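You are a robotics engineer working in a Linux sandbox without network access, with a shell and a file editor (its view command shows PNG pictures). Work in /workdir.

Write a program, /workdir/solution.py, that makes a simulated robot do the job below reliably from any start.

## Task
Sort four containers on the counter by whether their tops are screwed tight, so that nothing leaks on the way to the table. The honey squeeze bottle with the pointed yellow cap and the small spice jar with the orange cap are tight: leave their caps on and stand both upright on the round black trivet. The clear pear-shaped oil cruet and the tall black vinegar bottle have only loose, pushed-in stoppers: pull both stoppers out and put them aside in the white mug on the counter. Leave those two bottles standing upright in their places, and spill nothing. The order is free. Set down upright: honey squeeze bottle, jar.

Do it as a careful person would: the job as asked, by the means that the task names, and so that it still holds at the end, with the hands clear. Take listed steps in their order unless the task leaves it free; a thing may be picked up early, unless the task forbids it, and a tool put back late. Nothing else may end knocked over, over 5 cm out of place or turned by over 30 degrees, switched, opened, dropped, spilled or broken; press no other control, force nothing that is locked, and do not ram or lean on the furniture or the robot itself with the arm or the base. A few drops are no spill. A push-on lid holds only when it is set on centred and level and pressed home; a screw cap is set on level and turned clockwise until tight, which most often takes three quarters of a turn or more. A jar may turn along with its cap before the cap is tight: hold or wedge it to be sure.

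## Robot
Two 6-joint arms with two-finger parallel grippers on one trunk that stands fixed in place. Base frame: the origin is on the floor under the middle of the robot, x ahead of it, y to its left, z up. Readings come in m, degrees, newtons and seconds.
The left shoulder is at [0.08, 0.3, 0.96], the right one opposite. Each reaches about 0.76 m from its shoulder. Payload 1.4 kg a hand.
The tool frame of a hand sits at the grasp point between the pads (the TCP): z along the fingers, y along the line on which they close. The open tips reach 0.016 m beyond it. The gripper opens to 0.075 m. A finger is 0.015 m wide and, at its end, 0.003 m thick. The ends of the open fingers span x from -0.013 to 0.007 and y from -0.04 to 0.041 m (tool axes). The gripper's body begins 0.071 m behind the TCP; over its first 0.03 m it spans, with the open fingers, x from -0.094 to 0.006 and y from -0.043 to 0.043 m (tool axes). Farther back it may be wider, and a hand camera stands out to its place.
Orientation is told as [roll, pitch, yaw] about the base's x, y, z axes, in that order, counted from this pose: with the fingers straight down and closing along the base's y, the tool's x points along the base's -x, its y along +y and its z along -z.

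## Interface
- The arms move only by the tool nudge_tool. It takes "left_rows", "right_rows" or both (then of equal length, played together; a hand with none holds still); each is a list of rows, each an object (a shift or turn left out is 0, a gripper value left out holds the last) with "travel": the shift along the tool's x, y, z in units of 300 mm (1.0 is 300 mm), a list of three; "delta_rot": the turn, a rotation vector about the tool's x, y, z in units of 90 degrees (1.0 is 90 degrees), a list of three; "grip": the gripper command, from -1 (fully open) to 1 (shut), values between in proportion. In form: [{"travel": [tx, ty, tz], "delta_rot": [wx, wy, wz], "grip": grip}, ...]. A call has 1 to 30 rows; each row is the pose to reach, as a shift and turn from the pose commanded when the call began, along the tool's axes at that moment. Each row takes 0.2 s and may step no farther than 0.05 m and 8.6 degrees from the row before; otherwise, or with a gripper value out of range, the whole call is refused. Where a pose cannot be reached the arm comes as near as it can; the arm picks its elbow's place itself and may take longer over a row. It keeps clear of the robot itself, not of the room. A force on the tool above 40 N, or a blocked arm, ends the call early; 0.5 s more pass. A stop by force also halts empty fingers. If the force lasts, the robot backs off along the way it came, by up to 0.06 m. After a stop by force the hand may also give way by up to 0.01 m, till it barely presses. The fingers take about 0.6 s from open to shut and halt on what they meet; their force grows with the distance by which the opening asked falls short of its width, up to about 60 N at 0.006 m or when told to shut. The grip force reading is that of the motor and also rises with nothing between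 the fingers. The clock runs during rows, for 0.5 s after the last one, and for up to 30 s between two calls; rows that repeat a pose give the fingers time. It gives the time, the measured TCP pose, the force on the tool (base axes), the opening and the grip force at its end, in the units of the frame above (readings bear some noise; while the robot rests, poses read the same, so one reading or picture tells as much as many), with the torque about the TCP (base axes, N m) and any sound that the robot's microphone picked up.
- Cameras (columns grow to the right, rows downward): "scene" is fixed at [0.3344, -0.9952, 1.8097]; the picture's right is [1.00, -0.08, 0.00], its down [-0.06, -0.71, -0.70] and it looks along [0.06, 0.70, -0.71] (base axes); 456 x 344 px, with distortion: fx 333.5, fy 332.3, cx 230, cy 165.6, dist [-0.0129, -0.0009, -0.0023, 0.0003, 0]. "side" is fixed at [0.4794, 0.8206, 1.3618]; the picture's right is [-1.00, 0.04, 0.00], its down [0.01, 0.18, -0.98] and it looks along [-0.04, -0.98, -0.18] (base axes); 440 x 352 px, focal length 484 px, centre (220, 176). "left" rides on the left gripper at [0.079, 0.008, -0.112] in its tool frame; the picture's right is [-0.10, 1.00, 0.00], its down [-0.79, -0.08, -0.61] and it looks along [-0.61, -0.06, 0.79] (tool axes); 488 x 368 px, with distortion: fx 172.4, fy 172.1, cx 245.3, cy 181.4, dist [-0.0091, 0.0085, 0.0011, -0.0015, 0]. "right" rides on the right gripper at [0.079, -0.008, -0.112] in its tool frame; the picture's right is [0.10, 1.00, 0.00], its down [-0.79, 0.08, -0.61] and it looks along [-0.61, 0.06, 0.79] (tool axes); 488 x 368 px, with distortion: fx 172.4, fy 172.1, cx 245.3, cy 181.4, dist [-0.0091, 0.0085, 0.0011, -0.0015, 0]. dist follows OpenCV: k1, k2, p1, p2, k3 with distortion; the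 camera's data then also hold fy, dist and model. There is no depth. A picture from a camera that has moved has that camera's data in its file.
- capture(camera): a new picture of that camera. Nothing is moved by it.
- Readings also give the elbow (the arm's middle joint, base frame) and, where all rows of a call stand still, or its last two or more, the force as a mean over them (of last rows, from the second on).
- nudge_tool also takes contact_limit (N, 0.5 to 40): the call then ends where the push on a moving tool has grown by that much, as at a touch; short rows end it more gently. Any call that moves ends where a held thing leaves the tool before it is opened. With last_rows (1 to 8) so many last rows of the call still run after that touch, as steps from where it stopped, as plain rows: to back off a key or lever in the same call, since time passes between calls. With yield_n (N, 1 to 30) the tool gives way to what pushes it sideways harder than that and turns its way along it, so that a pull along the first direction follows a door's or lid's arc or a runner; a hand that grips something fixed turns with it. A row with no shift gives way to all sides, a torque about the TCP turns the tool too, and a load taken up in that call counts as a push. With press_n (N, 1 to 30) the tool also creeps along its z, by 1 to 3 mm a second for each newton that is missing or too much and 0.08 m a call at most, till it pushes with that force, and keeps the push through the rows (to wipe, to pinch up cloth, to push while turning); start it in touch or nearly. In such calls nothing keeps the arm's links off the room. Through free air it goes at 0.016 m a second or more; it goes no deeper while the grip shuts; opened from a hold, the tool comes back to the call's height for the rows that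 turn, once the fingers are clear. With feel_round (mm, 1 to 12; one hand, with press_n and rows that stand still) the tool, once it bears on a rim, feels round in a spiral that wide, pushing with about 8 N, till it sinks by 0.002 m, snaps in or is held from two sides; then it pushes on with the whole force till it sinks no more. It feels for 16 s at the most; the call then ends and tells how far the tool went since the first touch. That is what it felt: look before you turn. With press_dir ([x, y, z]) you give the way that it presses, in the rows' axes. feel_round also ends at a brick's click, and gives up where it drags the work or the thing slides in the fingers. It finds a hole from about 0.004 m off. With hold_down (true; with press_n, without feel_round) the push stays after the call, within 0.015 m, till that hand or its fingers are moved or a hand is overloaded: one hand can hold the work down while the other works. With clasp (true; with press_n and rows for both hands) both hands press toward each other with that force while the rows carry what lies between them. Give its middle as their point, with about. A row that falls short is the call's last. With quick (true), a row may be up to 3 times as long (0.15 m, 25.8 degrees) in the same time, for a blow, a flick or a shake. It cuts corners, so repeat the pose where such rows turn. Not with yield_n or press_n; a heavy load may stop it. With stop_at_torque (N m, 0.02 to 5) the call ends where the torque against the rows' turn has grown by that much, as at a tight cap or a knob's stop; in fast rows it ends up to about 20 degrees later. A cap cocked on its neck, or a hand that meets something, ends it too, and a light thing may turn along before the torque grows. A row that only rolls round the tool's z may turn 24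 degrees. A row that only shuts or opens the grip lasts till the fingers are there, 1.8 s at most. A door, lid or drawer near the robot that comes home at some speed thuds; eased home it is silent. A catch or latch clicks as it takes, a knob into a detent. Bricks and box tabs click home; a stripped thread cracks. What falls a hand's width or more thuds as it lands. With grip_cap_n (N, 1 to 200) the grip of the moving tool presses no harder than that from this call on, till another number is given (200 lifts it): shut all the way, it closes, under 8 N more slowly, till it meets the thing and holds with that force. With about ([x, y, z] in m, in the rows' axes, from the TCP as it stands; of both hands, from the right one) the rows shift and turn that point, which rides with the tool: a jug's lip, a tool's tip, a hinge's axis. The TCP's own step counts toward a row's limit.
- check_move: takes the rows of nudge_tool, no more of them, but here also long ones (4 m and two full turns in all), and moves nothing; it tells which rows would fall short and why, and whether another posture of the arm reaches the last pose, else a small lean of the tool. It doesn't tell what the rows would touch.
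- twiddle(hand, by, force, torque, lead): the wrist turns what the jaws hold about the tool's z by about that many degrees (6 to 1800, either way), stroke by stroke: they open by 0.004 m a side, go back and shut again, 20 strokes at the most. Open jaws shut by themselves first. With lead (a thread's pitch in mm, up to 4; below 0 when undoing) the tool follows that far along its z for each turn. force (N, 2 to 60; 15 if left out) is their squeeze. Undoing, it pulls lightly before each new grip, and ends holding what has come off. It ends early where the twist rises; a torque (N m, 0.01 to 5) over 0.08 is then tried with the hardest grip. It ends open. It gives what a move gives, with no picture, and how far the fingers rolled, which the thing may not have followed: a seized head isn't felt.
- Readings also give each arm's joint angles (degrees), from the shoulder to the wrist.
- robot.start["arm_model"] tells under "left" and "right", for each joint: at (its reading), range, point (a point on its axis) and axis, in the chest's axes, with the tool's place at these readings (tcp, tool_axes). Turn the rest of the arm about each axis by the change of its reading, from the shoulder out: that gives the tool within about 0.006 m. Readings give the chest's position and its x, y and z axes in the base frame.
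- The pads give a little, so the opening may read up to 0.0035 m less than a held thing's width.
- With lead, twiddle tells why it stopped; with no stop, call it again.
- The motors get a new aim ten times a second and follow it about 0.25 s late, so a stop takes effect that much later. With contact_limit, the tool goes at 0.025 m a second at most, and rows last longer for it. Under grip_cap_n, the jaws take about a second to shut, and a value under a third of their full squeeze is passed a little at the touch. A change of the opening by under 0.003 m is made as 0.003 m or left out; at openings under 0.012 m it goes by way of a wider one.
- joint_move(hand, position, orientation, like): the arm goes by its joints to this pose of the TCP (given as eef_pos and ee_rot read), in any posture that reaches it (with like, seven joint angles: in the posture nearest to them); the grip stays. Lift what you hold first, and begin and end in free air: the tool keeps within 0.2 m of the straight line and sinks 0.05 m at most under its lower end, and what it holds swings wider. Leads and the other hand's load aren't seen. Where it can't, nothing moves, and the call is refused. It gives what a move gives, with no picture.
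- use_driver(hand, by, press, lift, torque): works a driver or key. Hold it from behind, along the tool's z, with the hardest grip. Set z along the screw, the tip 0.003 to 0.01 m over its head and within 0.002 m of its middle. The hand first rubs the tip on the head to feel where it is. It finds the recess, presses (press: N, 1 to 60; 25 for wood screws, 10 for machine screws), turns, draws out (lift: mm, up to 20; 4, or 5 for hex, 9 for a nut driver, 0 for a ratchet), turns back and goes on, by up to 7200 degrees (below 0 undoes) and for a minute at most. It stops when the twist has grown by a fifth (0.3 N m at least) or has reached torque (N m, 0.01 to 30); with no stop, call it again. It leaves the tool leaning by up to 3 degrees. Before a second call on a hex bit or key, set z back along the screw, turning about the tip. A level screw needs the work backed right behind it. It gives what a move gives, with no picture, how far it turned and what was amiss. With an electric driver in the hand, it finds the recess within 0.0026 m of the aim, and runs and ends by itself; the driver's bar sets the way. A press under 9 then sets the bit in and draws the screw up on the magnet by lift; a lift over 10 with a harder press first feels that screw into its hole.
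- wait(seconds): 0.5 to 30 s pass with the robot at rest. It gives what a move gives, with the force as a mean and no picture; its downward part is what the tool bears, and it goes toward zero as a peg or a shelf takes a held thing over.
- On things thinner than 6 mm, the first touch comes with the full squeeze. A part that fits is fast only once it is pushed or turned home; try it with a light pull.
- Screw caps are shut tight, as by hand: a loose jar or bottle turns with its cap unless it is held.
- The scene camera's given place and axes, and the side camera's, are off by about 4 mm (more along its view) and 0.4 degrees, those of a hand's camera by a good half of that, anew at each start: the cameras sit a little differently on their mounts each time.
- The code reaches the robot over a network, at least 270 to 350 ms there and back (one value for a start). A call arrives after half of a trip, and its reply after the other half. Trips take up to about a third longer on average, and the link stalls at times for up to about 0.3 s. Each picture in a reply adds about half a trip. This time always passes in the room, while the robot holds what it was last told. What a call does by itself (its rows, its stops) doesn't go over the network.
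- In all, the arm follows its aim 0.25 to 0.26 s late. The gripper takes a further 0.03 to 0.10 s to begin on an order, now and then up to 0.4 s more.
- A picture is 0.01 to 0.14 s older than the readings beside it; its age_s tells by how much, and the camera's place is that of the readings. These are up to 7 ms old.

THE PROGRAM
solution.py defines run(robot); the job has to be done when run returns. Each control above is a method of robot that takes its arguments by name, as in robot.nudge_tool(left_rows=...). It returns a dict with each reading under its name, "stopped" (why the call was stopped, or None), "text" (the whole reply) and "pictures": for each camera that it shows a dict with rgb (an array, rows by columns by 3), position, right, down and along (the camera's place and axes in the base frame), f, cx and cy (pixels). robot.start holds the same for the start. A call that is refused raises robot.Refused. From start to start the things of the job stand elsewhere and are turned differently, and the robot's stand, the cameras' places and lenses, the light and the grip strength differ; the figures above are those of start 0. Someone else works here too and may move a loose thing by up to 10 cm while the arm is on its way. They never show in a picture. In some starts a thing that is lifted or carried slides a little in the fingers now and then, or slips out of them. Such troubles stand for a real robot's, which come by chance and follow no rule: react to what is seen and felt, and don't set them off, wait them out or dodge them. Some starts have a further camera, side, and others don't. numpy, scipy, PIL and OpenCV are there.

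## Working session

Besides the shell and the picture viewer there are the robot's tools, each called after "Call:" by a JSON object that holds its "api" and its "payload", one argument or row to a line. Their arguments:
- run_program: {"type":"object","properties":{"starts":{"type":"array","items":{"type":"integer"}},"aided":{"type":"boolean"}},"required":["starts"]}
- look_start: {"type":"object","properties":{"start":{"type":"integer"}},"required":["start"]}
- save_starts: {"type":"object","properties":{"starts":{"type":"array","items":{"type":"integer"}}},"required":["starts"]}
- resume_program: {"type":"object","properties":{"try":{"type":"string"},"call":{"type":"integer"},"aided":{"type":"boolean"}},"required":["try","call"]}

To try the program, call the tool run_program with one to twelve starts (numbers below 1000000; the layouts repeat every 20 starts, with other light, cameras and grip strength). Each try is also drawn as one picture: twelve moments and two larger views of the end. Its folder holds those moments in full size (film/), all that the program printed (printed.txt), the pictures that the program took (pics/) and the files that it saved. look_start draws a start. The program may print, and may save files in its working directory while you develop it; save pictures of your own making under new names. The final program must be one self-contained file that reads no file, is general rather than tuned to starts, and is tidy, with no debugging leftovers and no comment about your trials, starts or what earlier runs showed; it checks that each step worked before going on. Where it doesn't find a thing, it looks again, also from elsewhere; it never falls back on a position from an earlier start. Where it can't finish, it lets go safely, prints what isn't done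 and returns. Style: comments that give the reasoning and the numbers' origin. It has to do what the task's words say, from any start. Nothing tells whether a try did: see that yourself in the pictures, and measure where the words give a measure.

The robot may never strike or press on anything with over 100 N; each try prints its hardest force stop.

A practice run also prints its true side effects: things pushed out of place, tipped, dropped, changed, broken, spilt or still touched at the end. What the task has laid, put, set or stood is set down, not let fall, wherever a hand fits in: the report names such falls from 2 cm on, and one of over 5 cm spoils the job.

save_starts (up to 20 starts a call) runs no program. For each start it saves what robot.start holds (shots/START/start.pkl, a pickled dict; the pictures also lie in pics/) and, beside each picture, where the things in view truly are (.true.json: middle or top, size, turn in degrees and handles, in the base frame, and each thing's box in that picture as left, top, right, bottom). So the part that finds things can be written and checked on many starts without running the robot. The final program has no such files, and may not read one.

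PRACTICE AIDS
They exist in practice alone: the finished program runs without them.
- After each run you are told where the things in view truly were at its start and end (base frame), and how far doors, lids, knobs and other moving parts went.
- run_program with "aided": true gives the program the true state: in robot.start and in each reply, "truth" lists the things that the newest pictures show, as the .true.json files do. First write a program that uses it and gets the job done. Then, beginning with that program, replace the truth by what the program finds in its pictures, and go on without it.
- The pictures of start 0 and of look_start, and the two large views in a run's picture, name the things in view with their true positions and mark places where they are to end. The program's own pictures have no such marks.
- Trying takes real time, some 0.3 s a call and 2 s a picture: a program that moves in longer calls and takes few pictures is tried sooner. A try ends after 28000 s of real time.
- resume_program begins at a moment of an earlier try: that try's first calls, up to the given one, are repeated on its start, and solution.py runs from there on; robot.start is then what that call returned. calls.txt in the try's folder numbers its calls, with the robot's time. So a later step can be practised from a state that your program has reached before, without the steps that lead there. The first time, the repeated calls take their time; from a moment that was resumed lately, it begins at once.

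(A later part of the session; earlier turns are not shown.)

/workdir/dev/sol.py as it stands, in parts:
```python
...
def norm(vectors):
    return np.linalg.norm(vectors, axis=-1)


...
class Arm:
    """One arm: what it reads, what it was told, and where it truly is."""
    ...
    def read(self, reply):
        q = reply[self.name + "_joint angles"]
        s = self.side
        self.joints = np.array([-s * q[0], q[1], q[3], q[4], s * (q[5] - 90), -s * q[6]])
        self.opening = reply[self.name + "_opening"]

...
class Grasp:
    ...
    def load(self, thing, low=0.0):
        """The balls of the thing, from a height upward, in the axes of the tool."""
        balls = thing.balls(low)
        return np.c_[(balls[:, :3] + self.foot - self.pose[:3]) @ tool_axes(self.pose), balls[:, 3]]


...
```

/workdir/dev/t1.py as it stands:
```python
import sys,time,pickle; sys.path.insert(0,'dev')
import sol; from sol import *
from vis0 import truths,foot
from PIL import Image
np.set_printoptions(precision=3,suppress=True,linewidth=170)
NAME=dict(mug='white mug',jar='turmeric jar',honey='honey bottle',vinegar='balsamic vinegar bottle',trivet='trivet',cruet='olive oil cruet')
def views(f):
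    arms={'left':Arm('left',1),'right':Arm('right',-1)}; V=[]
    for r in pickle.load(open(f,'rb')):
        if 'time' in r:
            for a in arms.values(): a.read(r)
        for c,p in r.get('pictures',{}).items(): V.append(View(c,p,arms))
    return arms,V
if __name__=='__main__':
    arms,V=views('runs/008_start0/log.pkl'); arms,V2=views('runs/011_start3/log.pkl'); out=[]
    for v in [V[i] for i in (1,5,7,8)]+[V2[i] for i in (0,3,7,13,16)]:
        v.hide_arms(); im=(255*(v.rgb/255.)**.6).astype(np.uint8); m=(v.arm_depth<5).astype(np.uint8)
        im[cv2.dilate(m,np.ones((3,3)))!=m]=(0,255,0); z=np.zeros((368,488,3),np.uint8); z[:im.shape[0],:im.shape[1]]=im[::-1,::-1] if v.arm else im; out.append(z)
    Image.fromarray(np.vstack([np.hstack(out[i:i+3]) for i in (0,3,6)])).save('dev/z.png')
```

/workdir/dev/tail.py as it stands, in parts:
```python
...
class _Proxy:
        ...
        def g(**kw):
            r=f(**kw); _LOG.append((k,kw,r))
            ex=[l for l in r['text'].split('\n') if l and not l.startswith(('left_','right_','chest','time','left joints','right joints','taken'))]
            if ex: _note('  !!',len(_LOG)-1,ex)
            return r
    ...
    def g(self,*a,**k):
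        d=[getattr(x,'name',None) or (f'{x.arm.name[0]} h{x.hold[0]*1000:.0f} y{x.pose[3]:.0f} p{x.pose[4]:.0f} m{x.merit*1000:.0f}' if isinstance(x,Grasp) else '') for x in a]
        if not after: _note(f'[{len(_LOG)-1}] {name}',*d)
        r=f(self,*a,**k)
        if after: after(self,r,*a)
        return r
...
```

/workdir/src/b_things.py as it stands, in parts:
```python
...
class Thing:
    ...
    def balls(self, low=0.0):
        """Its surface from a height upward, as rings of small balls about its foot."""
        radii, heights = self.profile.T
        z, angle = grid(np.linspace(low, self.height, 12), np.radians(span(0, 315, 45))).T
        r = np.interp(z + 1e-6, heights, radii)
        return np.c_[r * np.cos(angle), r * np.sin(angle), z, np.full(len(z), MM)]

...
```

Call:
{"api": "run_program", "payload": {
  "starts": [1,2,3,5,6,7,8,9],
  "aided": true
}}

```text
start 1: the program ran to its end; ended at 399 s after 208 calls; force stops 0; side effects: none; picture: runs/013_start1/film.png
truly, at the start (base frame, m): honey bottle middle [0.665, -0.062, 0.997], turned -48.0 degrees; trivet top [0.57, -0.233, 0.948], turned 111.0 degrees; turmeric jar middle [0.694, 0.075, 0.98], turned 172.0 degrees; olive oil cruet middle [0.508, 0.402, 1.047], turned 126.0 degrees; olive oil cruet stopper middle [0.508, 0.402, 1.184], turned 126.0 degrees; white mug middle [0.505, 0.067, 0.981], turned 152.0 degrees; balsamic vinegar bottle middle [0.569, 0.212, 1.062], turned -41.0 degrees; balsamic vinegar bottle stopper middle [0.569, 0.212, 1.21], turned -41.0 degrees; trivet middle [0.57, -0.233, 0.939], turned 111.0 degrees; right top drawer middle [0.668, 0.314, 0.806], slid to 0.0 (shut 0.0, open 0.38); far right drawer middle [0.668, -0.153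, 0.806], slid to 0.0 (shut 0.0, open 0.38)
truly, at the end (base frame, m): honey bottle middle [0.6, -0.226, 1.015], turned -62.0 degrees; trivet top [0.57, -0.233, 0.948], turned 111.0 degrees; turmeric jar middle [0.535, -0.239, 0.998], turned 149.0 degrees; olive oil cruet middle [0.505, 0.403, 1.047], turned 126.0 degrees; olive oil cruet stopper middle [0.492, 0.064, 1.004], turned 65.0 degrees; white mug middle [0.505, 0.067, 0.981], turned 152.0 degrees; balsamic vinegar bottle middle [0.569, 0.212, 1.063], turned -40.0 degrees; turmeric jar cap middle [0.535, -0.239, 1.042], turned 149.0 degrees; honey bottle cap middle [0.6, -0.226, 1.093], turned -62.0 degrees; trivet middle [0.57, -0.233, 0.939], turned 111.0 degrees
truly, parts that move: right top drawer slides from 0 (shut) to 380 (open) mm: 0 at the start, 0 to 0 on the way, 0 at the end; far right drawer slides from 0 (shut) to 380 (open) mm: 0 at the start, 0 to 0 on the way, 0 at the end; right browning dial turns from -125 (shut) to 125 (open) degrees: 25 at the start, 25 to 25 on the way, 25 at the end; left browning dial turns from -125 (shut) to 125 (open) degrees: 25 at the start, 25 to 25 on the way, 25 at the end; right toaster lever slides from 0 (shut) to 56 (open) mm: -0 at the start, -0 to -0 on the way, -0 at the end; left toaster lever slides from 0 (shut) to 56 (open) mm: -0 at the start, -0 to -0 on the way, -0 at the end; right toaster cancel button slides from 0 (shut) to 2 (open) mm: -0 at the start, -0 to -0 on the way, -0 at the end; left toaster cancel button slides from 0 (shut) to 2 (open) mm: -0 at the start, -0 to -0 on the way, -0 at the end

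start 2: the program ran to its end; ended at 428 s after 238 calls; force stops 0; side effects: none; picture: runs/013_start2/film.png
truly, at the start (base frame, m): honey bottle middle [0.709, 0.114, 0.997], turned -63.0 degrees; trivet top [0.617, -0.051, 0.948], turned -97.0 degrees; turmeric jar middle [0.694, 0.193, 0.98], turned 9.0 degrees; olive oil cruet middle [0.605, 0.422, 1.047], turned -13.0 degrees; olive oil cruet stopper middle [0.605, 0.422, 1.184], turned -13.0 degrees; white mug middle [0.532, 0.138, 0.981], turned -139.0 degrees; balsamic vinegar bottle middle [0.663, 0.265, 1.062], turned -164.0 degrees; balsamic vinegar bottle stopper middle [0.663, 0.265, 1.21], turned -164.0 degrees; right top drawer middle [0.668, 0.414, 0.806], slid to 0.0 (shut 0.0, open 0.38); trivet middle [0.617, -0.051, 0.939], turned -97.0 degrees; turmeric jar cap middle [0.694, 0.193, 1.024], turned 9.0 degrees; far right drawer middle [0.668, -0.053, 0.806], slid to 0.0 (shut 0.0, open 0.38); kitchen scale middle [0.63, -0.6, 0.939], turned -90.0 degrees
truly, at the end (base frame, m): honey bottle middle [0.65, -0.043, 1.015], turned -62.0 degrees; trivet top [0.617, -0.051, 0.948], turned -97.0 degrees; turmeric jar middle [0.583, -0.065, 0.998], turned -31.0 degrees; olive oil cruet middle [0.604, 0.422, 1.047], turned -13.0 degrees; olive oil cruet stopper middle [0.528, 0.137, 1.003], turned -9.0 degrees; white mug middle [0.532, 0.138, 0.981], turned -139.0 degrees; balsamic vinegar bottle middle [0.661, 0.265, 1.063], turned -164.0 degrees; turmeric jar cap middle [0.583, -0.065, 1.042], turned -31.0 degrees
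truly, parts that move: right top drawer slides from 0 (shut) to 380 (open) mm: 0 at the start, 0 to 0 on the way, 0 at the end; far right drawer slides from 0 (shut) to 380 (open) mm: 0 at the start, 0 to 0 on the way, 0 at the end; right browning dial turns from -125 (shut) to 125 (open) degrees: 25 at the start, 25 to 25 on the way, 25 at the end; left browning dial turns from -125 (shut) to 125 (open) degrees: 25 at the start, 25 to 25 on the way, 25 at the end; right toaster lever slides from 0 (shut) to 56 (open) mm: -0 at the start, -0 to -0 on the way, -0 at the end; left toaster lever slides from 0 (shut) to 56 (open) mm: -0 at the start, -0 to -0 on the way, -0 at the end; left toaster cancel button slides from 0 (shut) to 2 (open) mm: -0 at the start, -0 to -0 on the way, -0 at the end; microwave door button turns from 0 (shut) to 12 (open) degrees: -0 at the start, -0 to -0 on the way, -0 at the end

start 3: the program ran to its end; ended at 348 s after 193 calls; force stops 0; side effects: none; picture: runs/013_start3/film.png
truly, at the start (base frame, m): honey bottle middle [0.576, -0.267, 0.997], turned -127.0 degrees; trivet top [0.476, -0.467, 0.948], turned 95.0 degrees; turmeric jar middle [0.572, -0.153, 0.98], turned -160.0 degrees; olive oil cruet middle [0.567, 0.273, 1.047], turned -106.0 degrees; olive oil cruet stopper middle [0.567, 0.273, 1.184], turned -106.0 degrees; white mug middle [0.417, -0.203, 0.981], turned -111.0 degrees; balsamic vinegar bottle middle [0.52, 0.049, 1.062], turned -95.0 degrees; balsamic vinegar bottle stopper middle [0.52, 0.049, 1.21], turned -95.0 degrees; trivet middle [0.476, -0.467, 0.939], turned 95.0 degrees; rear right burner knob middle [0.308, 0.574, 0.774], turned to 0.0 degrees (shut 0.0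, open 180.0); honey bottle cap middle [0.576, -0.267, 1.075], turned -127.0 degrees; right top drawer middle [0.568, 0.114, 0.806], slid to 0.0 (shut 0.0, open 0.38); far right drawer middle [0.568, -0.354, 0.806], slid to 0.0 (shut 0.0, open 0.38); right burner grate middle [0.65, 0.551, 0.917], turned -90.0 degrees; front right burner knob middle [0.308, 0.661, 0.774], turned to 0.0 degrees (shut 0.0, open 180.0); turmeric jar cap middle [0.572, -0.153, 1.024], turned -160.0 degrees
truly, at the end (base frame, m): honey bottle middle [0.505, -0.477, 1.015], turned -161.0 degrees; trivet top [0.476, -0.467, 0.948], turned 95.0 degrees; turmeric jar middle [0.439, -0.45, 0.998], turned -161.0 degrees; olive oil cruet middle [0.565, 0.275, 1.047], turned -108.0 degrees; olive oil cruet stopper middle [0.415, -0.222, 1.001], turned 166.0 degrees; white mug middle [0.417, -0.203, 0.981], turned -111.0 degrees; balsamic vinegar bottle middle [0.519, 0.049, 1.063], turned -94.0 degrees; turmeric jar cap middle [0.439, -0.45, 1.042], turned -161.0 degrees; honey bottle cap middle [0.505, -0.477, 1.093], turned -161.0 degrees; trivet middle [0.476, -0.467, 0.939], turned 95.0 degrees; microwave door button middle [0.617, -0.141, 1.389], turned to -0.0 degrees (shut 0.0, open 12.0); microwave start button middle [0.609, -0.169, 1.437], slid to -0.0 (shut 0.0, open 0.002); microwave stop button middle [0.609, -0.129, 1.437], slid to -0.0 (shut 0.0, open 0.002)
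truly, parts that move: rear right burner knob turns from 0 (shut) to 180 (open) degrees: 0 at the start, 0 to 0 on the way, 0 at the end; right top drawer slides from 0 (shut) to 380 (open) mm: 0 at the start, 0 to 0 on the way, 0 at the end; far right drawer slides from 0 (shut) to 380 (open) mm: 0 at the start, 0 to 0 on the way, 0 at the end; front right burner knob turns from 0 (shut) to 180 (open) degrees: 0 at the start, 0 to 0 on the way, 0 at the end; left browning dial turns from -125 (shut) to 125 (open) degrees: 25 at the start, 25 to 25 on the way, 25 at the end; right browning dial turns from -125 (shut) to 125 (open) degrees: 25 at the start, 25 to 25 on the way, 25 at the end; microwave door button turns from 0 (shut) to 12 (open) degrees: -0 at the start, -0 to -0 on the way, -0 at the end; microwave stop button slides from 0 (shut) to 2 (open) mm: -0 at the start, -0 to -0 on the way, -0 at the end

start 5: the program ran to its end; ended at 376 s after 197 calls; force stops 0; side effects: none; picture: runs/013_start5/film.png
truly, at the start (base frame, m): honey bottle middle [0.618, -0.085, 0.997], turned -96.0 degrees; trivet top [0.49, -0.309, 0.948], turned -40.0 degrees; turmeric jar middle [0.573, 0.068, 0.98], turned -2.0 degrees; olive oil cruet middle [0.58, 0.278, 1.047], turned -90.0 degrees; olive oil cruet stopper middle [0.58, 0.278, 1.184], turned -90.0 degrees; white mug middle [0.458, -0.058, 0.981], turned 24.0 degrees; balsamic vinegar bottle middle [0.436, 0.161, 1.062], turned -4.0 degrees; balsamic vinegar bottle stopper middle [0.436, 0.161, 1.21], turned -4.0 degrees; trivet middle [0.49, -0.309, 0.939], turned -40.0 degrees; turmeric jar cap middle [0.573, 0.068, 1.024], turned -2.0 degrees; right top drawer middle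 [0.568, 0.214, 0.806], slid to 0.0 (shut 0.0, open 0.38); left browning dial middle [0.703, 0.187, 0.993], turned to 25.0 degrees (shut -125.0, open 125.0); left toaster cancel button middle [0.71, 0.187, 1.042], slid to -0.0 (shut 0.0, open 0.002)
truly, at the end (base frame, m): honey bottle middle [0.521, -0.308, 1.015], turned -117.0 degrees; trivet top [0.49, -0.309, 0.948], turned -40.0 degrees; turmeric jar middle [0.447, -0.308, 0.998], turned -24.0 degrees; olive oil cruet middle [0.581, 0.282, 1.047], turned -90.0 degrees; white mug middle [0.458, -0.058, 0.981], turned 24.0 degrees; balsamic vinegar bottle middle [0.436, 0.161, 1.062], turned -5.0 degrees; turmeric jar cap middle [0.447, -0.308, 1.042], turned -24.0 degrees; honey bottle cap middle [0.521, -0.308, 1.093], turned -117.0 degrees; trivet middle [0.49, -0.309, 0.939], turned -40.0 degrees
truly, parts that move: right top drawer slides from 0 (shut) to 380 (open) mm: 0 at the start, 0 to 0 on the way, 0 at the end; left browning dial turns from -125 (shut) to 125 (open) degrees: 25 at the start, 25 to 25 on the way, 25 at the end; left toaster cancel button slides from 0 (shut) to 2 (open) mm: -0 at the start, -0 to -0 on the way, -0 at the end; microwave door button turns from 0 (shut) to 12 (open) degrees: -0 at the start, -0 to -0 on the way, -0 at the end; right browning dial turns from -125 (shut) to 125 (open) degrees: 25 at the start, 25 to 25 on the way, 25 at the end; microwave stop button slides from 0 (shut) to 2 (open) mm: -0 at the start, -0 to -0 on the way, -0 at the end; microwave start button slides from 0 (shut) to 2 (open) mm: -0 at the start, -0 to -0 on the way, -0 at the end; right toaster lever slides from 0 (shut) to 56 (open) mm: -0 at the start, -0 to -0 on the way, -0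 at the end

start 6: the program ran to its end; ended at 328 s after 184 calls; force stops 0; side effects: none; picture: runs/013_start6/film.png
truly, at the start (base frame, m): honey bottle middle [0.636, -0.261, 0.997], turned -6.0 degrees; trivet top [0.504, -0.444, 0.948], turned 14.0 degrees; turmeric jar middle [0.66, -0.15, 0.98], turned -54.0 degrees; olive oil cruet middle [0.486, 0.115, 1.047], turned 53.0 degrees; olive oil cruet stopper middle [0.486, 0.115, 1.184], turned 53.0 degrees; white mug middle [0.506, -0.172, 0.981], turned -84.0 degrees; balsamic vinegar bottle middle [0.477, 0.007, 1.062], turned 97.0 degrees; balsamic vinegar bottle stopper middle [0.477, 0.007, 1.21], turned 97.0 degrees; trivet middle [0.504, -0.444, 0.939], turned 14.0 degrees; rear right burner knob middle [0.358, 0.524, 0.774], turned to 0.0 degrees (shut 0.0, open 180.0); far right drawer middle [0.618, -0.403, 0.806], slid to 0.0 (shut 0.0, open 0.38); right top drawer middle [0.618, 0.064, 0.806], slid to 0.0 (shut 0.0, open 0.38); honey bottle cap middle [0.636, -0.261, 1.075], turned -6.0 degrees; front right burner knob middle [0.358, 0.611, 0.774], turned to 0.0 degrees (shut 0.0, open 180.0); turmeric jar cap middle [0.66, -0.15, 1.024], turned -54.0 degrees; glass butter dish middle [0.735, -0.41, 0.936], turned -96.0 degrees
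truly, at the end (base frame, m): honey bottle middle [0.532, -0.452, 1.015], turned -51.0 degrees; trivet top [0.504, -0.444, 0.948], turned 14.0 degrees; turmeric jar middle [0.471, -0.431, 0.998], turned -138.0 degrees; olive oil cruet middle [0.485, 0.116, 1.047], turned 53.0 degrees; olive oil cruet stopper middle [0.521, -0.193, 1.005], turned 37.0 degrees; white mug middle [0.506, -0.172, 0.981], turned -83.0 degrees; balsamic vinegar bottle middle [0.477, 0.007, 1.063], turned 98.0 degrees; turmeric jar cap middle [0.471, -0.431, 1.042], turned -138.0 degrees; honey bottle cap middle [0.532, -0.452, 1.093], turned -51.0 degrees; trivet middle [0.504, -0.444, 0.939], turned 14.0 degrees; microwave door button middle [0.667, -0.191, 1.389], turned to -0.0 degrees (shut 0.0, open 12.0)
truly, parts that move: rear right burner knob turns from 0 (shut) to 180 (open) degrees: 0 at the start, 0 to 0 on the way, 0 at the end; far right drawer slides from 0 (shut) to 380 (open) mm: 0 at the start, 0 to 0 on the way, 0 at the end; right top drawer slides from 0 (shut) to 380 (open) mm: 0 at the start, 0 to 0 on the way, 0 at the end; front right burner knob turns from 0 (shut) to 180 (open) degrees: 0 at the start, 0 to 0 on the way, 0 at the end; microwave door button turns from 0 (shut) to 12 (open) degrees: -0 at the start, -0 to -0 on the way, -0 at the end; right browning dial turns from -125 (shut) to 125 (open) degrees: 25 at the start, 25 to 25 on the way, 25 at the end; left browning dial turns from -125 (shut) to 125 (open) degrees: 25 at the start, 25 to 25 on the way, 25 at the end; right toaster lever slides from 0 (shut) to 56 (open) mm: -0 at the start, -0 to -0 on the way, -0 at the end

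start 7: the program ran to its end; ended at 194 s after 108 calls; force stops 0; side effects: oil cruet is still touched; picture: runs/013_start7/film.png
truly, at the start (base frame, m): honey bottle middle [0.587, -0.128, 0.997], turned 15.0 degrees; trivet top [0.531, -0.386, 0.948], turned 49.0 degrees; turmeric jar middle [0.665, 0.017, 0.98], turned 174.0 degrees; olive oil cruet middle [0.529, 0.259, 1.047], turned 86.0 degrees; olive oil cruet stopper middle [0.529, 0.259, 1.184], turned 86.0 degrees; white mug middle [0.474, -0.162, 0.981], turned -129.0 degrees; balsamic vinegar bottle middle [0.576, 0.086, 1.062], turned -99.0 degrees; balsamic vinegar bottle stopper middle [0.576, 0.086, 1.21], turned -99.0 degrees; trivet middle [0.531, -0.386, 0.939], turned 49.0 degrees; far right drawer middle [0.618, -0.303, 0.806], slid to 0.0 (shut 0.0, open 0.38); rear right burner knob middle [0.358, 0.624, 0.774], turned to 0.0 degrees (shut 0.0, open 180.0); right top drawer middle [0.618, 0.164, 0.806], slid to 0.0 (shut 0.0, open 0.38); honey bottle cap middle [0.587, -0.128, 1.075], turned 15.0 degrees; front right burner knob middle [0.358, 0.711, 0.774], turned to 0.0 degrees (shut 0.0, open 180.0); glass butter dish middle [0.735, -0.31, 0.936], turned -96.0 degrees; butter middle [0.735, -0.307, 0.95], turned -96.0 degrees
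truly, at the end (base frame, m): honey bottle middle [0.587, -0.128, 0.997], turned 15.0 degrees; trivet top [0.531, -0.386, 0.948], turned 49.0 degrees; turmeric jar middle [0.665, 0.017, 0.98], turned 174.0 degrees; olive oil cruet middle [0.529, 0.259, 1.048], turned 86.0 degrees; olive oil cruet stopper middle [0.465, -0.179, 0.997], turned 29.0 degrees; white mug middle [0.474, -0.162, 0.981], turned -129.0 degrees; balsamic vinegar bottle middle [0.576, 0.086, 1.062], turned -99.0 degrees; honey bottle cap middle [0.587, -0.128, 1.075], turned 15.0 degrees; left browning dial middle [0.753, 0.137, 0.993], turned to 25.0 degrees (shut -125.0, open 125.0); right top drawer middle [0.618, 0.164, 0.806], slid to 0.0 (shut 0.0, open 0.38); turmeric jar cap middle [0.665, 0.017, 1.024], turned 174.0 degrees; trivet middle [0.531, -0.386, 0.939], turned 49.0 degrees; pink salt jar lid middle [0.84, 0.301, 1.018], turned -90.0 degrees; pink salt jar middle [0.84, 0.301, 0.975], turned -90.0 degrees; microwave door button middle [0.667, -0.091, 1.389], turned to -0.0 degrees (shut 0.0, open 12.0); left toaster lever middle [0.844, 0.109, 1.027], slid to -0.0 (shut 0.0, open 0.056)
truly, parts that move: far right drawer slides from 0 (shut) to 380 (open) mm: 0 at the start, 0 to 0 on the way, 0 at the end; rear right burner knob turns from 0 (shut) to 180 (open) degrees: 0 at the start, 0 to 0 on the way, 0 at the end; right top drawer slides from 0 (shut) to 380 (open) mm: 0 at the start, 0 to 0 on the way, 0 at the end; front right burner knob turns from 0 (shut) to 180 (open) degrees: 0 at the start, 0 to 0 on the way, 0 at the end; microwave door button turns from 0 (shut) to 12 (open) degrees: -0 at the start, -0 to -0 on the way, -0 at the end; right browning dial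 turns from -125 (shut) to 125 (open) degrees: 25 at the start, 25 to 25 on the way, 25 at the end; left browning dial turns from -125 (shut) to 125 (open) degrees: 25 at the start, 25 to 25 on the way, 25 at the end; right toaster lever slides from 0 (shut) to 56 (open) mm: -0 at the start, -0 to -0 on the way, -0 at the end
Not done: a pose was out of reach

start 8: the program ran to its end; ended at 155 s after 84 calls; force stops 0; side effects: oil cruet is still touched; picture: runs/013_start8/film.png
truly, at the start (base frame, m): honey bottle middle [0.688, -0.176, 0.997], turned 37.0 degrees; trivet top [0.572, -0.368, 0.948], turned -60.0 degrees; turmeric jar middle [0.585, -0.192, 0.98], turned 64.0 degrees; olive oil cruet middle [0.654, 0.228, 1.047], turned 166.0 degrees; olive oil cruet stopper middle [0.654, 0.228, 1.184], turned 166.0 degrees; white mug middle [0.547, 0.022, 0.981], turned 4.0 degrees; balsamic vinegar bottle middle [0.647, 0.046, 1.062], turned 98.0 degrees; balsamic vinegar bottle stopper middle [0.647, 0.046, 1.21], turned 98.0 degrees; trivet middle [0.572, -0.368, 0.939], turned -60.0 degrees; rear right burner knob middle [0.408, 0.574, 0.774], turned to 0.0 degrees (shut 0.0, open 180.0); turmeric jar cap middle [0.585, -0.192, 1.024], turned 64.0 degrees; far right drawer middle [0.668, -0.354, 0.806], slid to 0.0 (shut 0.0, open 0.38); front right burner knob middle [0.408, 0.661, 0.774], turned to 0.0 degrees (shut 0.0, open 180.0); right top drawer middle [0.668, 0.114, 0.806], slid to 0.0 (shut 0.0, open 0.38); honey bottle cap middle [0.688, -0.176, 1.075], turned 37.0 degrees
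truly, at the end (base frame, m): honey bottle middle [0.688, -0.176, 0.997], turned 37.0 degrees; trivet top [0.572, -0.368, 0.948], turned -60.0 degrees; turmeric jar middle [0.585, -0.192, 0.98], turned 64.0 degrees; olive oil cruet middle [0.654, 0.228, 1.048], turned 169.0 degrees; olive oil cruet stopper middle [0.654, 0.229, 1.185], turned 169.0 degrees; white mug middle [0.547, 0.022, 0.981], turned 4.0 degrees; balsamic vinegar bottle middle [0.647, 0.046, 1.063], turned 98.0 degrees; left toaster cancel button middle [0.81, 0.087, 1.042], slid to -0.0 (shut 0.0, open 0.002); left browning dial middle [0.803, 0.087, 0.993], turned to 25.0 degrees (shut -125.0, open 125.0); pink salt jar lid middle [0.89, 0.251, 1.018], turned -90.0 degrees; pink salt jar middle [0.89, 0.251, 0.975], turned -90.0 degrees; left toaster lever middle [0.894, 0.059, 1.027], slid to -0.0 (shut 0.0, open 0.056); right top drawer middle [0.668, 0.114, 0.806], slid to 0.0 (shut 0.0, open 0.38); right toaster cancel button middle [0.81, -0.053, 1.042], slid to -0.0 (shut 0.0, open 0.002); right browning dial middle [0.803, -0.053, 0.993], turned to 25.0 degrees (shut -125.0, open 125.0); four-slot toaster middle [0.921, 0.017, 1.013], turned -90.0 degrees
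truly, parts that move: rear right burner knob turns from 0 (shut) to 180 (open) degrees: 0 at the start, 0 to 0 on the way, 0 at the end; far right drawer slides from 0 (shut) to 380 (open) mm: 0 at the start, 0 to 0 on the way, 0 at the end; front right burner knob turns from 0 (shut) to 180 (open) degrees: 0 at the start, 0 to 0 on the way, 0 at the end; right top drawer slides from 0 (shut) to 380 (open) mm: 0 at the start, 0 to 0 on the way, 0 at the end; right browning dial turns from -125 (shut) to 125 (open) degrees: 25 at the start, 25 to 25 on the way, 25 at the end; left browning dial turns from -125 (shut) to 125 (open) degrees: 25 at the start, 25 to 25 on the way, 25 at the end; right toaster lever slides from 0 (shut) to 56 (open) mm: -0 at the start, -0 to -0 on the way, -0 at the end; left toaster lever slides from 0 (shut) to 56 (open) mm: -0 at the start, -0 to -0 on the way, -0 at the end
Not done: stopped in row 1 (left hand): the held thing left the tool; the commanded pose is now the measured one

start 9: the program ran to its end; ended at 383 s after 207 calls; force stops 0; side effects: spice/cap is still touched; picture: runs/013_start9/film.png
truly, at the start (base frame, m): honey bottle middle [0.696, 0.013, 0.997], turned -124.0 degrees; trivet top [0.536, -0.215, 0.948], turned -78.0 degrees; turmeric jar middle [0.716, 0.085, 0.98], turned -176.0 degrees; olive oil cruet middle [0.631, 0.342, 1.047], turned 44.0 degrees; olive oil cruet stopper middle [0.631, 0.342, 1.184], turned 44.0 degrees; white mug middle [0.547, 0.089, 0.981], turned 25.0 degrees; balsamic vinegar bottle middle [0.627, 0.224, 1.062], turned 24.0 degrees; balsamic vinegar bottle stopper middle [0.627, 0.224, 1.21], turned 24.0 degrees; trivet middle [0.536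, -0.215, 0.939], turned -78.0 degrees; right top drawer middle [0.668, 0.314, 0.806], slid to 0.0 (shut 0.0, open 0.38); far right drawer middle [0.668, -0.153, 0.806], slid to 0.0 (shut 0.0, open 0.38)
truly, at the end (base frame, m): honey bottle middle [0.567, -0.234, 1.015], turned -138.0 degrees; trivet top [0.539, -0.247, 0.948], turned -70.0 degrees; turmeric jar middle [0.498, -0.218, 1.005], turned 153.0 degrees; olive oil cruet middle [0.629, 0.34, 1.047], turned 44.0 degrees; white mug middle [0.547, 0.089, 0.981], turned 25.0 degrees; balsamic vinegar bottle middle [0.623, 0.221, 1.062], turned 23.0 degrees; turmeric jar cap middle [0.498, -0.218, 1.049], turned 153.0 degrees; honey bottle cap middle [0.567, -0.234, 1.093], turned -138.0 degrees; trivet middle [0.539, -0.247, 0.939], turned -70.0 degrees; butter dish cover middle [0.785, -0.16, 0.961], turned -96.0 degrees; butter middle [0.785, -0.157, 0.95], turned -96.0 degrees; far right drawer middle [0.668, -0.153, 0.806], slid to 0.0 (shut 0.0, open 0.38); glass butter dish middle [0.785, -0.16, 0.936], turned -96.0 degrees; bread box door middle [0.806, -0.46, 1.059], turned to -0.0 degrees (shut 0.0, open 80.0); steel spoon rest middle [0.825, 0.025, 0.939], turned -102.0 degrees; tea packet middle [0.93, -0.204, 0.974], turned -105.0 degrees
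truly, parts that move: right top drawer slides from 0 (shut) to 380 (open) mm: 0 at the start, 0 to 0 on the way, 0 at the end; far right drawer slides from 0 (shut) to 380 (open) mm: 0 at the start, 0 to 0 on the way, 0 at the end; left browning dial turns from -125 (shut) to 125 (open) degrees: 25 at the start, 25 to 25 on the way, 25 at the end; right browning dial turns from -125 (shut) to 125 (open) degrees: 25 at the start, 25 to 25 on the way, 25 at the end; left toaster lever slides from 0 (shut) to 56 (open) mm: -0 at the start, -0 to -0 on the way, -0 at the end; right toaster lever slides from 0 (shut) to 56 (open) mm: -0 at the start, -0 to -0 on the way, -0 at the end; left toaster cancel button slides from 0 (shut) to 2 (open) mm: -0 at the start, -0 to -0 on the way, -0 at the end; right toaster cancel button slides from 0 (shut) to 2 (open) mm: -0 at the start, -0 to -0 on the way, -0 at the end
Not done: the honey bottle stands elsewhere now
```

```bash
cd /workdir; for s in 7 8; do echo "== $s"; tail -14 runs/013_start$s/trace.txt | cut -c1-330; done; echo == 9; grep -n "deliver honey" -A60 runs/013_start9/trace.txt | cut -c1-170 | grep -E "look|carry|take|PRINT|locate"; for s in 1 2 3 5 6 7 8 9; do echo $s $(grep -E "60 ->|!!" runs/013_start$s/trace.txt | cut -c1-40| tr -s ' '); done; grep -h survey runs/013*/trace.txt
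```

```text
== 7
   grip[92] l 0 60 -> 0.0234
  !! 94 ['heard: pop']
[95] stow left
   move[98] l 3 [ 0.461 -0.173  1.087] [-65.  25.] miss [ 0.   0.6 -7.8 -0.1  0.9] w0.00 o23.4
   look[101]  mug [-1,-1,0] jar [3,-1,0] hon [2,-1,0] vin [3,0,0] tri [-1,-3,0] cru [2,2,0]
   locate mug [ 0.5 -1.5  0.5]
  !! 102 ['the left forearm leant on something, up to 6 N']
   move[102] l 1 [ 0.461 -0.175  1.047] [-65.  25.] miss [ 1.9 -0.1 -5.   0.2  0.5] w0.00 o23.4
   settle[104] [-0.6 -0.1  0.6 -0.  -0.1]
   grip[105] l 0.036 None -> 0.0364
   move[106] l 1 [ 0.461 -0.173  1.087] [-65.  25.] miss [-0.2  1.   3.8 -0.  -0.4] w0.00 o36.4
  !! 108 ['left hand out of reach, approached as far as the arm can: row 3 (row 3: the arm would meet the other arm; short by 0.027 m and 1.0 degrees)']
PRINT Not done: a pose was out of reach
calls 109 real 265 cpu 28
== 8
   move[71] l 2 [0.66  0.231 1.046] [-7.  0.] miss [-0.7  0.6  3.1 -0.1 -0.4] w0.00 o75.0
   settle[72] [ 0.7  0.2 -1.8 -0.2  0.1]
   look[75]  mug [-1,3,0] jar [1,2,0] hon [0,3,0] vin [-1,3,0] cru [-1,3,0]
   locate oil cruet [-0.4  1.8  1.8]
   settle[78] [ 0.9 -0.9 -0.8 -0.3 -0.1]
   grip[79] l 0 45 -> 0.0423
[79] carry oil cruet l h115 y-7 p0 m25 l h115 y-42 p0 m24
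   move[80] l 1 [0.659 0.233 1.06 ] [-7.  0.] miss [ 1.  -0.3 -8.2 -0.1  0.9] w3.00 o42.0
   move[81] l 1 [0.659 0.233 1.06 ] [-7.  0.] miss [ 1.2 -0.5 -7.4  0.1  0.7] w3.45 o41.7
   move[82] l 1 [0.659 0.233 1.06 ] [-7.  0.] miss [ 1.3  1.3 -7.8  0.2  0.8] w3.85 o41.7
   move[83] l 1 [0.659 0.233 1.06 ] [-7.  0.] miss [ 0.9 -1.6 -6.  -0.3  0.5] w4.28 o41.7
  !! 84 ['stopped in row 1 (left hand): the held thing left the tool; the commanded pose is now the measured one']
PRINT Not done: stopped in row 1 (left hand): the held thing left the tool; the commanded pose is now the measured one
calls 85 real 200 cpu 25
== 9
126-[149] take honey bottle r h126 y34 p0 m15
129-   look[154]  mug [1,0,0] jar [2,-1,0] hon [1,0,0] vin [0,2,0] tri [-4,2,0] cru [3,2,1]
130-   locate honey bottle [-1.6 -0.5  0.8]
133-   look[160]  mug [1,0,0] jar [2,-1,0] hon [1,0,0] vin [0,2,0] cru [2,1,1]
134-   locate honey bottle [-0.7 -0.6  0.1]
137-[161] carry honey bottle r h126 y34 p0 m15 r h126 y10 p0 m17
142-   look[168]  mug [0,0,0] jar [1,-1,0] hon [-1,-1,-2] TILT1 vin [0,2,0] tri [-4,2,0] cru [1,2,1]
149-   look[178]  mug [0,0,0] jar [1,0,0] hon [-1,-2,0] vin [0,2,0] tri [-4,2,0] cru [2,2,1]
151-   look[183]  mug [0,1,0] jar [1,0,0] hon [0,-1,0] vin [0,2,0] tri [-4,3,0] cru [1,2,1]
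153-[183] take spice jar l h97 y19 p5 m2
156-   look[188]  mug [-1,1,0] jar [0,0,0] hon [0,-1,0] vin [0,2,0] cru [1,2,1]
157-   locate spice jar [-1.6  1.  -0.6]
160-   look[194]  mug [0,1,0] jar [1,1,0] hon [1,-1,0] vin [1,2,0] cru [1,2,1]
161-   locate spice jar [0.8 1.9 0.3]
164-[200] carry spice jar l h97 y19 p5 m2 l h97 y-12 p5 m12
169-   look[207] ['honey bottle', 'trivet'] mug [-1,1,0] jar [-1,-1,6] TILT1 hon [-1,1,0] vin [-1,3,0] tri [-2,-4,0] cru [0,3,1]
170-PRINT Not done: the honey bottle stands elsewhere now
1 grip[42] l 0 60 -> 0.0261 !! 46 ['heard: pop'] !! 59 ['heard: thud'] grip[104] r 0 60 -> 0.0235 !! 105 ['heard: pop']
2 grip[52] r 0 60 -> 0.0262 !! 56 ['heard: pop'] !! 82 ['heard: thud'] grip[125] r 0 60 -> 0.024 !! 127 ['heard: pop']
3 grip[39] r 0 60 -> 0.0258 !! 43 ['heard: pop'] !! 50 ['heard: thud'] grip[98] r 0 60 -> 0.0235 !! 100 ['heard: pop']
5 grip[37] l 0 60 -> 0.0259 !! 41 ['heard: pop'] grip[99] r 0 60 -> 0.024 !! 100 ['heard: pop']
6 grip[37] l 0 60 -> 0.0258 !! 41 ['heard: pop'] !! 56 ['heard: thud'] grip[95] r 0 60 -> 0.0236 !! 97 ['heard: pop']
7 grip[40] l 0 60 -> 0.0255 !! 44 ['heard: pop'] !! 59 ['heard: thud'] grip[92] l 0 60 -> 0.0234 !! 94 ['heard: pop'] !! 102 ['the left forearm leant on som !! 108 ['left hand out of reach, appro
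8 grip[40] l 0 60 -> 0.026 !! 45 ['heard: pop'] !! 58 ['heard: thud'] !! 84 ['stopped in row 1 (left hand):
9 grip[48] r 0 60 -> 0.0262 !! 52 ['heard: pop'] !! 59 ['heard: thud'] grip[116] r 0 60 -> 0.0237 !! 118 ['heard: pop']
survey mug [1,2,0] jar [4,1,0] hon [4,1,0] vin [3,3,0] tri [0,0,0] cru [3,4,0] edge 0.452 handle 325.0 332.0
survey mug [2,1,0] jar [4,2,0] hon [4,1,0] vin [2,1,0] tri [1,-2,0] cru [2,3,0] edge 0.457 handle 185.0 41.0
survey mug [-1,-3,0] jar [1,-4,0] hon [0,-4,0] vin [0,-1,0] tri [-1,0,0] cru [0,-1,0] edge 0.355 handle 75.0 69.0
survey mug [-1,2,0] jar [1,5,0] hon [2,2,0] vin [0,4,0] tri [-2,0,0] cru [2,4,0] edge 0.355 handle 205.0 204.0
survey mug [1,-3,0] jar [4,-2,0] hon [3,-3,0] vin [2,-1,0] tri [-2,-3,0] cru [1,0,0] edge 0.406 handle 100.0 96.0
survey mug [0,-1,0] jar [9,2,0] hon [3,-2,0] vin [2,-1,0] tri [0,-4,0] cru [3,2,0] edge 0.406 handle 55.0 51.0
survey mug [-1,4,0] jar [2,3,0] hon [1,4,0] vin [0,3,0] tri [-3,2,0] cru [1,3,0] edge 0.457 handle 185.0 184.0
survey mug [1,0,0] jar [6,-1,0] hon [3,0,0] vin [1,1,0] tri [-1,0,0] cru [4,1,0] edge 0.445 handle 205.0 205.0
```

```bash
cd /workdir; sed -n 160,169p runs/013_start9/trace.txt | cut -c1-170; echo; for s in 1 2 3 5 9; do echo "-- $s"; grep -A9 -m1 "carry oil" runs/013_start$s/trace.txt | grep -E "move|look" | cut -c1-150 | sed 's/mug.*cru/cru/'; done; python - <<'E'
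import sys; sys.path.insert(0,'dev')
from t1 import *
L=pickle.load(open('runs/013_start8/log.pkl','rb'))
for k,kw,r in L[79:]: print(r['time'],r['left_opening'],r['left_grip_force'],r['left_eef_pos'],r['left_contact_force'],[ (t['name'][-7:],t['centre'],t['tilt']) for t in r.get('truth',[]) if 'cruet' in t['name']])
L=pickle.load(open('runs/013_start7/log.pkl','rb'))
arms={'left':Arm('left',1),'right':Arm('right',-1)}
for i in range(95,109):
    k,kw,r=L[i]
    if k=='nudge_tool':
        for a in arms.values(): a.read(r)
        A,B=[a.balls(a.joints,a.opening) for a in arms.values()]
        d=np.array([[(norm(g[:,None,:3]-h[None,:,:3])-g[:,None,3]-h[None,:,3]).min() for h in B] for g in A]); j=np.unravel_index(d.argmin(),d.shape)
        print(i,j,d.min().round(3),arms['left'].joints,arms['right'].joints)
E
```

```text
   look[194]  mug [0,1,0] jar [1,1,0] hon [1,-1,0] vin [1,2,0] cru [1,2,1]
   locate spice jar [0.8 1.9 0.3]
   settle[199] [-0.5  1.6  1.4  0.3 -0.1]
   grip[200] l 0 25 -> 0.0375
[200] carry spice jar l h97 y19 p5 m2 l h97 y-12 p5 m12
   move[201] l 1 [0.724 0.09  1.058] [19.  5.] miss [-1.1  1.1  1.2  0.  -0. ] w1.00 o37.5
   move[202] l 1 [0.704 0.047 1.058] [18.  5.] miss [-0.1  1.8  2.2  0.3  0.1] w1.00 o37.5
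   move[203] l 1 [ 0.494 -0.166  1.058] [-3.  5.] miss [  2.9  16.  -10.7   3.3   1.4] w1.00 o37.5
   move[204] l 1 [ 0.503 -0.22   1.058] [-12.   5.] miss [0.6 1.5 1.2 0.2 0.2] w1.00 o37.5
   look[207] ['honey bottle', 'trivet'] mug [-1,1,0] jar [-1,-1,6] TILT1 hon [-1,1,0] vin [-1,3,0] tri [-2,-4,0] cru [0,3,1]

-- 1
   move[78] l 1 [0.517 0.409 1.058] [13.  0.] miss [-0.7 -0.5 -9.3 -0.   1.3] w3.00 o42.9
   move[79] l 1 [0.517 0.409 1.058] [13.  0.] miss [-1.5  0.5 -6.2  0.1  1. ] w3.60 o42.9
   move[80] l 1 [0.517 0.409 1.058] [13.  0.] miss [-1.  -1.5 -6.2 -0.3  1. ] w4.00 o42.9
   move[81] l 1 [0.517 0.409 1.058] [13.  0.] miss [-1.   1.1 -2.5  0.1  0.3] w4.40 o42.9
   move[82] l 1 [0.494 0.235 1.058] [5. 0.] miss [-1.5  0.1 -1.2 -0.1  0.3] w4.40 o42.9
   move[83] l 1 [0.414 0.118 1.058] [1. 0.] miss [-0.7  0.5 -1.4  0.2  0.3] w4.40 o42.9
   move[84] l 1 [0.41  0.047 1.058] [3. 0.] miss [-0.1  1.8  0.7 -0.1  0.2] w4.40 o42.6
   move[85] l 1 [ 0.449 -0.004  1.058] [-6.  0.] miss [-0.7  1.4  1.5  0.2 -0.2] w4.40 o42.6
   move[86] l 1 [ 0.513 -0.052  1.058] [-23.   0.] miss [-1.   0.8  1.2 -0.  -0.3] w4.40 o42.6
-- 2
   move[100] l 1 [0.614 0.427 1.058] [13.  0.] miss [  0.9  -0.  -10.8   0.    0.9] w3.00 o45.5
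   move[101] l 1 [0.614 0.427 1.058] [13.  0.] miss [  0.3   0.5 -10.6   0.    1.2] w3.62 o45.5
   move[102] l 1 [0.614 0.427 1.058] [13.  0.] miss [ 0.6 -1.  -8.  -0.1  0.9] w4.24 o45.5
   move[103] l 1 [0.614 0.427 1.058] [13.  0.] miss [ 0.7  0.6 -3.6  0.   0.3] w4.70 o45.5
   move[104] l 1 [0.517 0.247 1.058] [-29.   0.] miss [ 1.1 -1.1 -0.6  0.  -0.1] w4.70 o45.5
   look[107]  cru [4,2,3] TILT1
   move[108] l 1 [0.517 0.247 1.045] [-29.   0.] miss [-0.7 -0.7  2.9 -0.  -0.4] w4.70 o45.5
   move[109] l 1 [0.517 0.247 1.045] [-29.   0.] miss [ 0.3  0.4 -0.  -0.2  0.1] w-1.00 o45.5
-- 3
   move[75] l 1 [0.576 0.275 1.059] [-3.  0.] miss [  0.2  -0.4 -10.1  -0.1   1.4] w3.00 o42.8
   move[76] l 1 [0.576 0.275 1.059] [-3.  0.] miss [  0.3   0.6 -10.1   0.2   1.4] w3.61 o42.8
   move[77] l 1 [0.576 0.275 1.059] [-3.  0.] miss [ 0.2 -1.1 -5.8 -0.3  0.8] w4.23 o42.8
   move[78] l 1 [0.49  0.196 1.059] [-36.   0.] miss [-0.5 -0.8 -2.5 -0.   0.4] w4.23 o42.8
   look[81]  cru [4,1,5]
   move[83] l 1 [0.49  0.196 1.045] [-36.   0.] miss [-0.6 -1.1  2.7 -0.1 -0.4] w4.23 o42.8
   move[84] l 1 [0.49  0.196 1.045] [-36.   0.] miss [-0.3 -0.6  1.6 -0.1 -0.2] w-1.00 o42.8
-- 5
   move[74] l 1 [0.589 0.284 1.058] [-2.  0.] miss [ -0.1   0.5 -10.3   0.2   1.2] w3.00 o45.8
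   move[75] l 1 [0.589 0.284 1.058] [-2.  0.] miss [-0.3 -0.7 -9.9 -0.3  1.2] w3.62 o45.8
   move[76] l 1 [0.589 0.284 1.058] [-2.  0.] miss [ 0.1  0.2 -7.4  0.1  0.9] w4.22 o45.8
   move[77] l 1 [0.589 0.284 1.058] [-2.  0.] miss [ 0.6  0.  -4.5  0.   0.5] w4.66 o45.8
   move[78] l 1 [0.563 0.17  1.058] [-59.   0.] miss [-0.6  1.3  1.2  0.4  0.1] w4.66 o45.8
   look[81]  cru [0,3,0] TILT1
   move[82] l 1 [0.563 0.17  1.045] [-59.   0.] miss [1.  1.4 2.2 0.3 0.2] w4.66 o45.8
   move[83] l 1 [0.563 0.17  1.045] [-59.   0.] miss [ 0.2  0.2 -1.   0.   0.2] w-1.00 o45.8
-- 9
   move[94] l 1 [0.638 0.345 1.059] [4. 0.] miss [  0.4   0.6 -10.6   0.1   1.1] w3.00 o41.4
   move[95] l 1 [0.638 0.345 1.059] [4. 0.] miss [ -0.2  -0.2 -10.8  -0.    1.5] w3.60 o41.4
   move[96] l 1 [0.638 0.345 1.059] [4. 0.] miss [ 0.3  1.6 -6.9  0.2  0.8] w4.21 o41.4
   move[97] l 1 [0.638 0.345 1.059] [4. 0.] miss [ 0.9 -0.3 -4.8 -0.   0.4] w4.60 o41.4
   move[98] l 1 [0.505 0.197 1.059] [-35.   0.] miss [0.7 1.7 0.4 0.5 0. ] w4.60 o41.4
   look[101]  cru [1,0,2]
   move[102] l 1 [0.505 0.197 1.045] [-35.   0.] miss [ 1.1  1.5  2.1  0.4 -0.5] w4.60 o41.4
   move[103] l 1 [0.505 0.197 1.045] [-35.   0.] miss [ 0.2  0.6  0.2  0.2 -0.1] w-1.00 o41.4
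147.9 0.0423 49.8 [0.6534, 0.2298, 1.0617] [3.6, -0.6, 1.0] [('l cruet', [0.654, 0.228, 1.047], 0), ('stopper', [0.654, 0.228, 1.184], 0)]
149.6 0.042 47.8 [0.6542, 0.2299, 1.0646] [-1.1, 0.4, -5.7] [('l cruet', [0.654, 0.228, 1.048], 0), ('stopper', [0.654, 0.229, 1.185], 0)]
151.0 0.0417 46.7 [0.6543, 0.2301, 1.0654] [1.7, -0.2, -4.6] [('l cruet', [0.654, 0.229, 1.048], 1), ('stopper', [0.654, 0.232, 1.185], 1)]
152.4 0.0417 46.3 [0.6545, 0.2312, 1.0658] [3.3, -1.0, -6.0] [('l cruet', [0.654, 0.229, 1.048], 1), ('stopper', [0.654, 0.232, 1.185], 1)]
153.8 0.0417 46.2 [0.6541, 0.2285, 1.0672] [3.5, -0.6, -6.1] [('l cruet', [0.654, 0.229, 1.049], 1), ('stopper', [0.653, 0.231, 1.186], 1)]
154.6 0.0219 50.5 [0.6524, 0.2314, 1.1107] [2.9, -1.2, -0.7] [('l cruet', [0.654, 0.228, 1.048], 1), ('stopper', [0.654, 0.23, 1.185], 1)]
95 (np.int64(0), np.int64(2)) 0.071 [  5.2   2.2  85.9  10.  -37.9  11.7] [ 48.2  60.9  40.9 -11.4   8.1   1.2]
96 (np.int64(7), np.int64(5)) 0.042 [-33.   26.6  28.6  52.5 -11.8   2.5] [ 48.3  60.9  40.9 -11.4   8.1   1.2]
97 (np.int64(9), np.int64(9)) 0.043 [-44.2  49.1  24.6  32.9   2.3  -2. ] [ 48.3  60.9  40.9 -11.4   8.1   1.2]
98 (np.int64(7), np.int64(9)) 0.031 [-46.3  38.6  51.   26.4 -15.8   6.3] [ 48.3  60.9  40.9 -11.4   8.1   1.2]
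102 (np.int64(9), np.int64(9)) 0.014 [-46.4  37.1  62.1  16.3 -15.5   6.2] [ 48.3  61.   40.8 -11.4   8.    1.2]
103 (np.int64(9), np.int64(9)) 0.016 [-46.5  36.6  62.6  16.  -15.7   6.3] [ 48.3  61.   40.8 -11.4   8.    1.2]
104 (np.int64(9), np.int64(9)) 0.018 [-46.5  36.3  62.6  16.  -15.7   6.1] [ 48.3  61.   40.8 -11.4   8.    1.2]
105 (np.int64(9), np.int64(9)) 0.018 [-46.5  36.3  62.7  16.  -15.6   6.1] [ 48.3  61.   40.8 -11.4   8.    1.2]
106 (np.int64(7), np.int64(9)) 0.028 [-46.2  37.7  50.7  26.2 -16.    6.4] [ 48.3  61.   40.8 -11.4   8.    1.2]
107 (np.int64(7), np.int64(9)) 0.024 [-46.2  42.5  34.6  37.3 -16.1   6.3] [ 48.3  61.   40.7 -11.4   8.    1.2]
108 (np.int64(7), np.int64(9)) 0.011 [-45.7  40.4  35.7  40.  -16.3   6.5] [ 48.3  61.   40.7 -11.4   8.    1.2]
```

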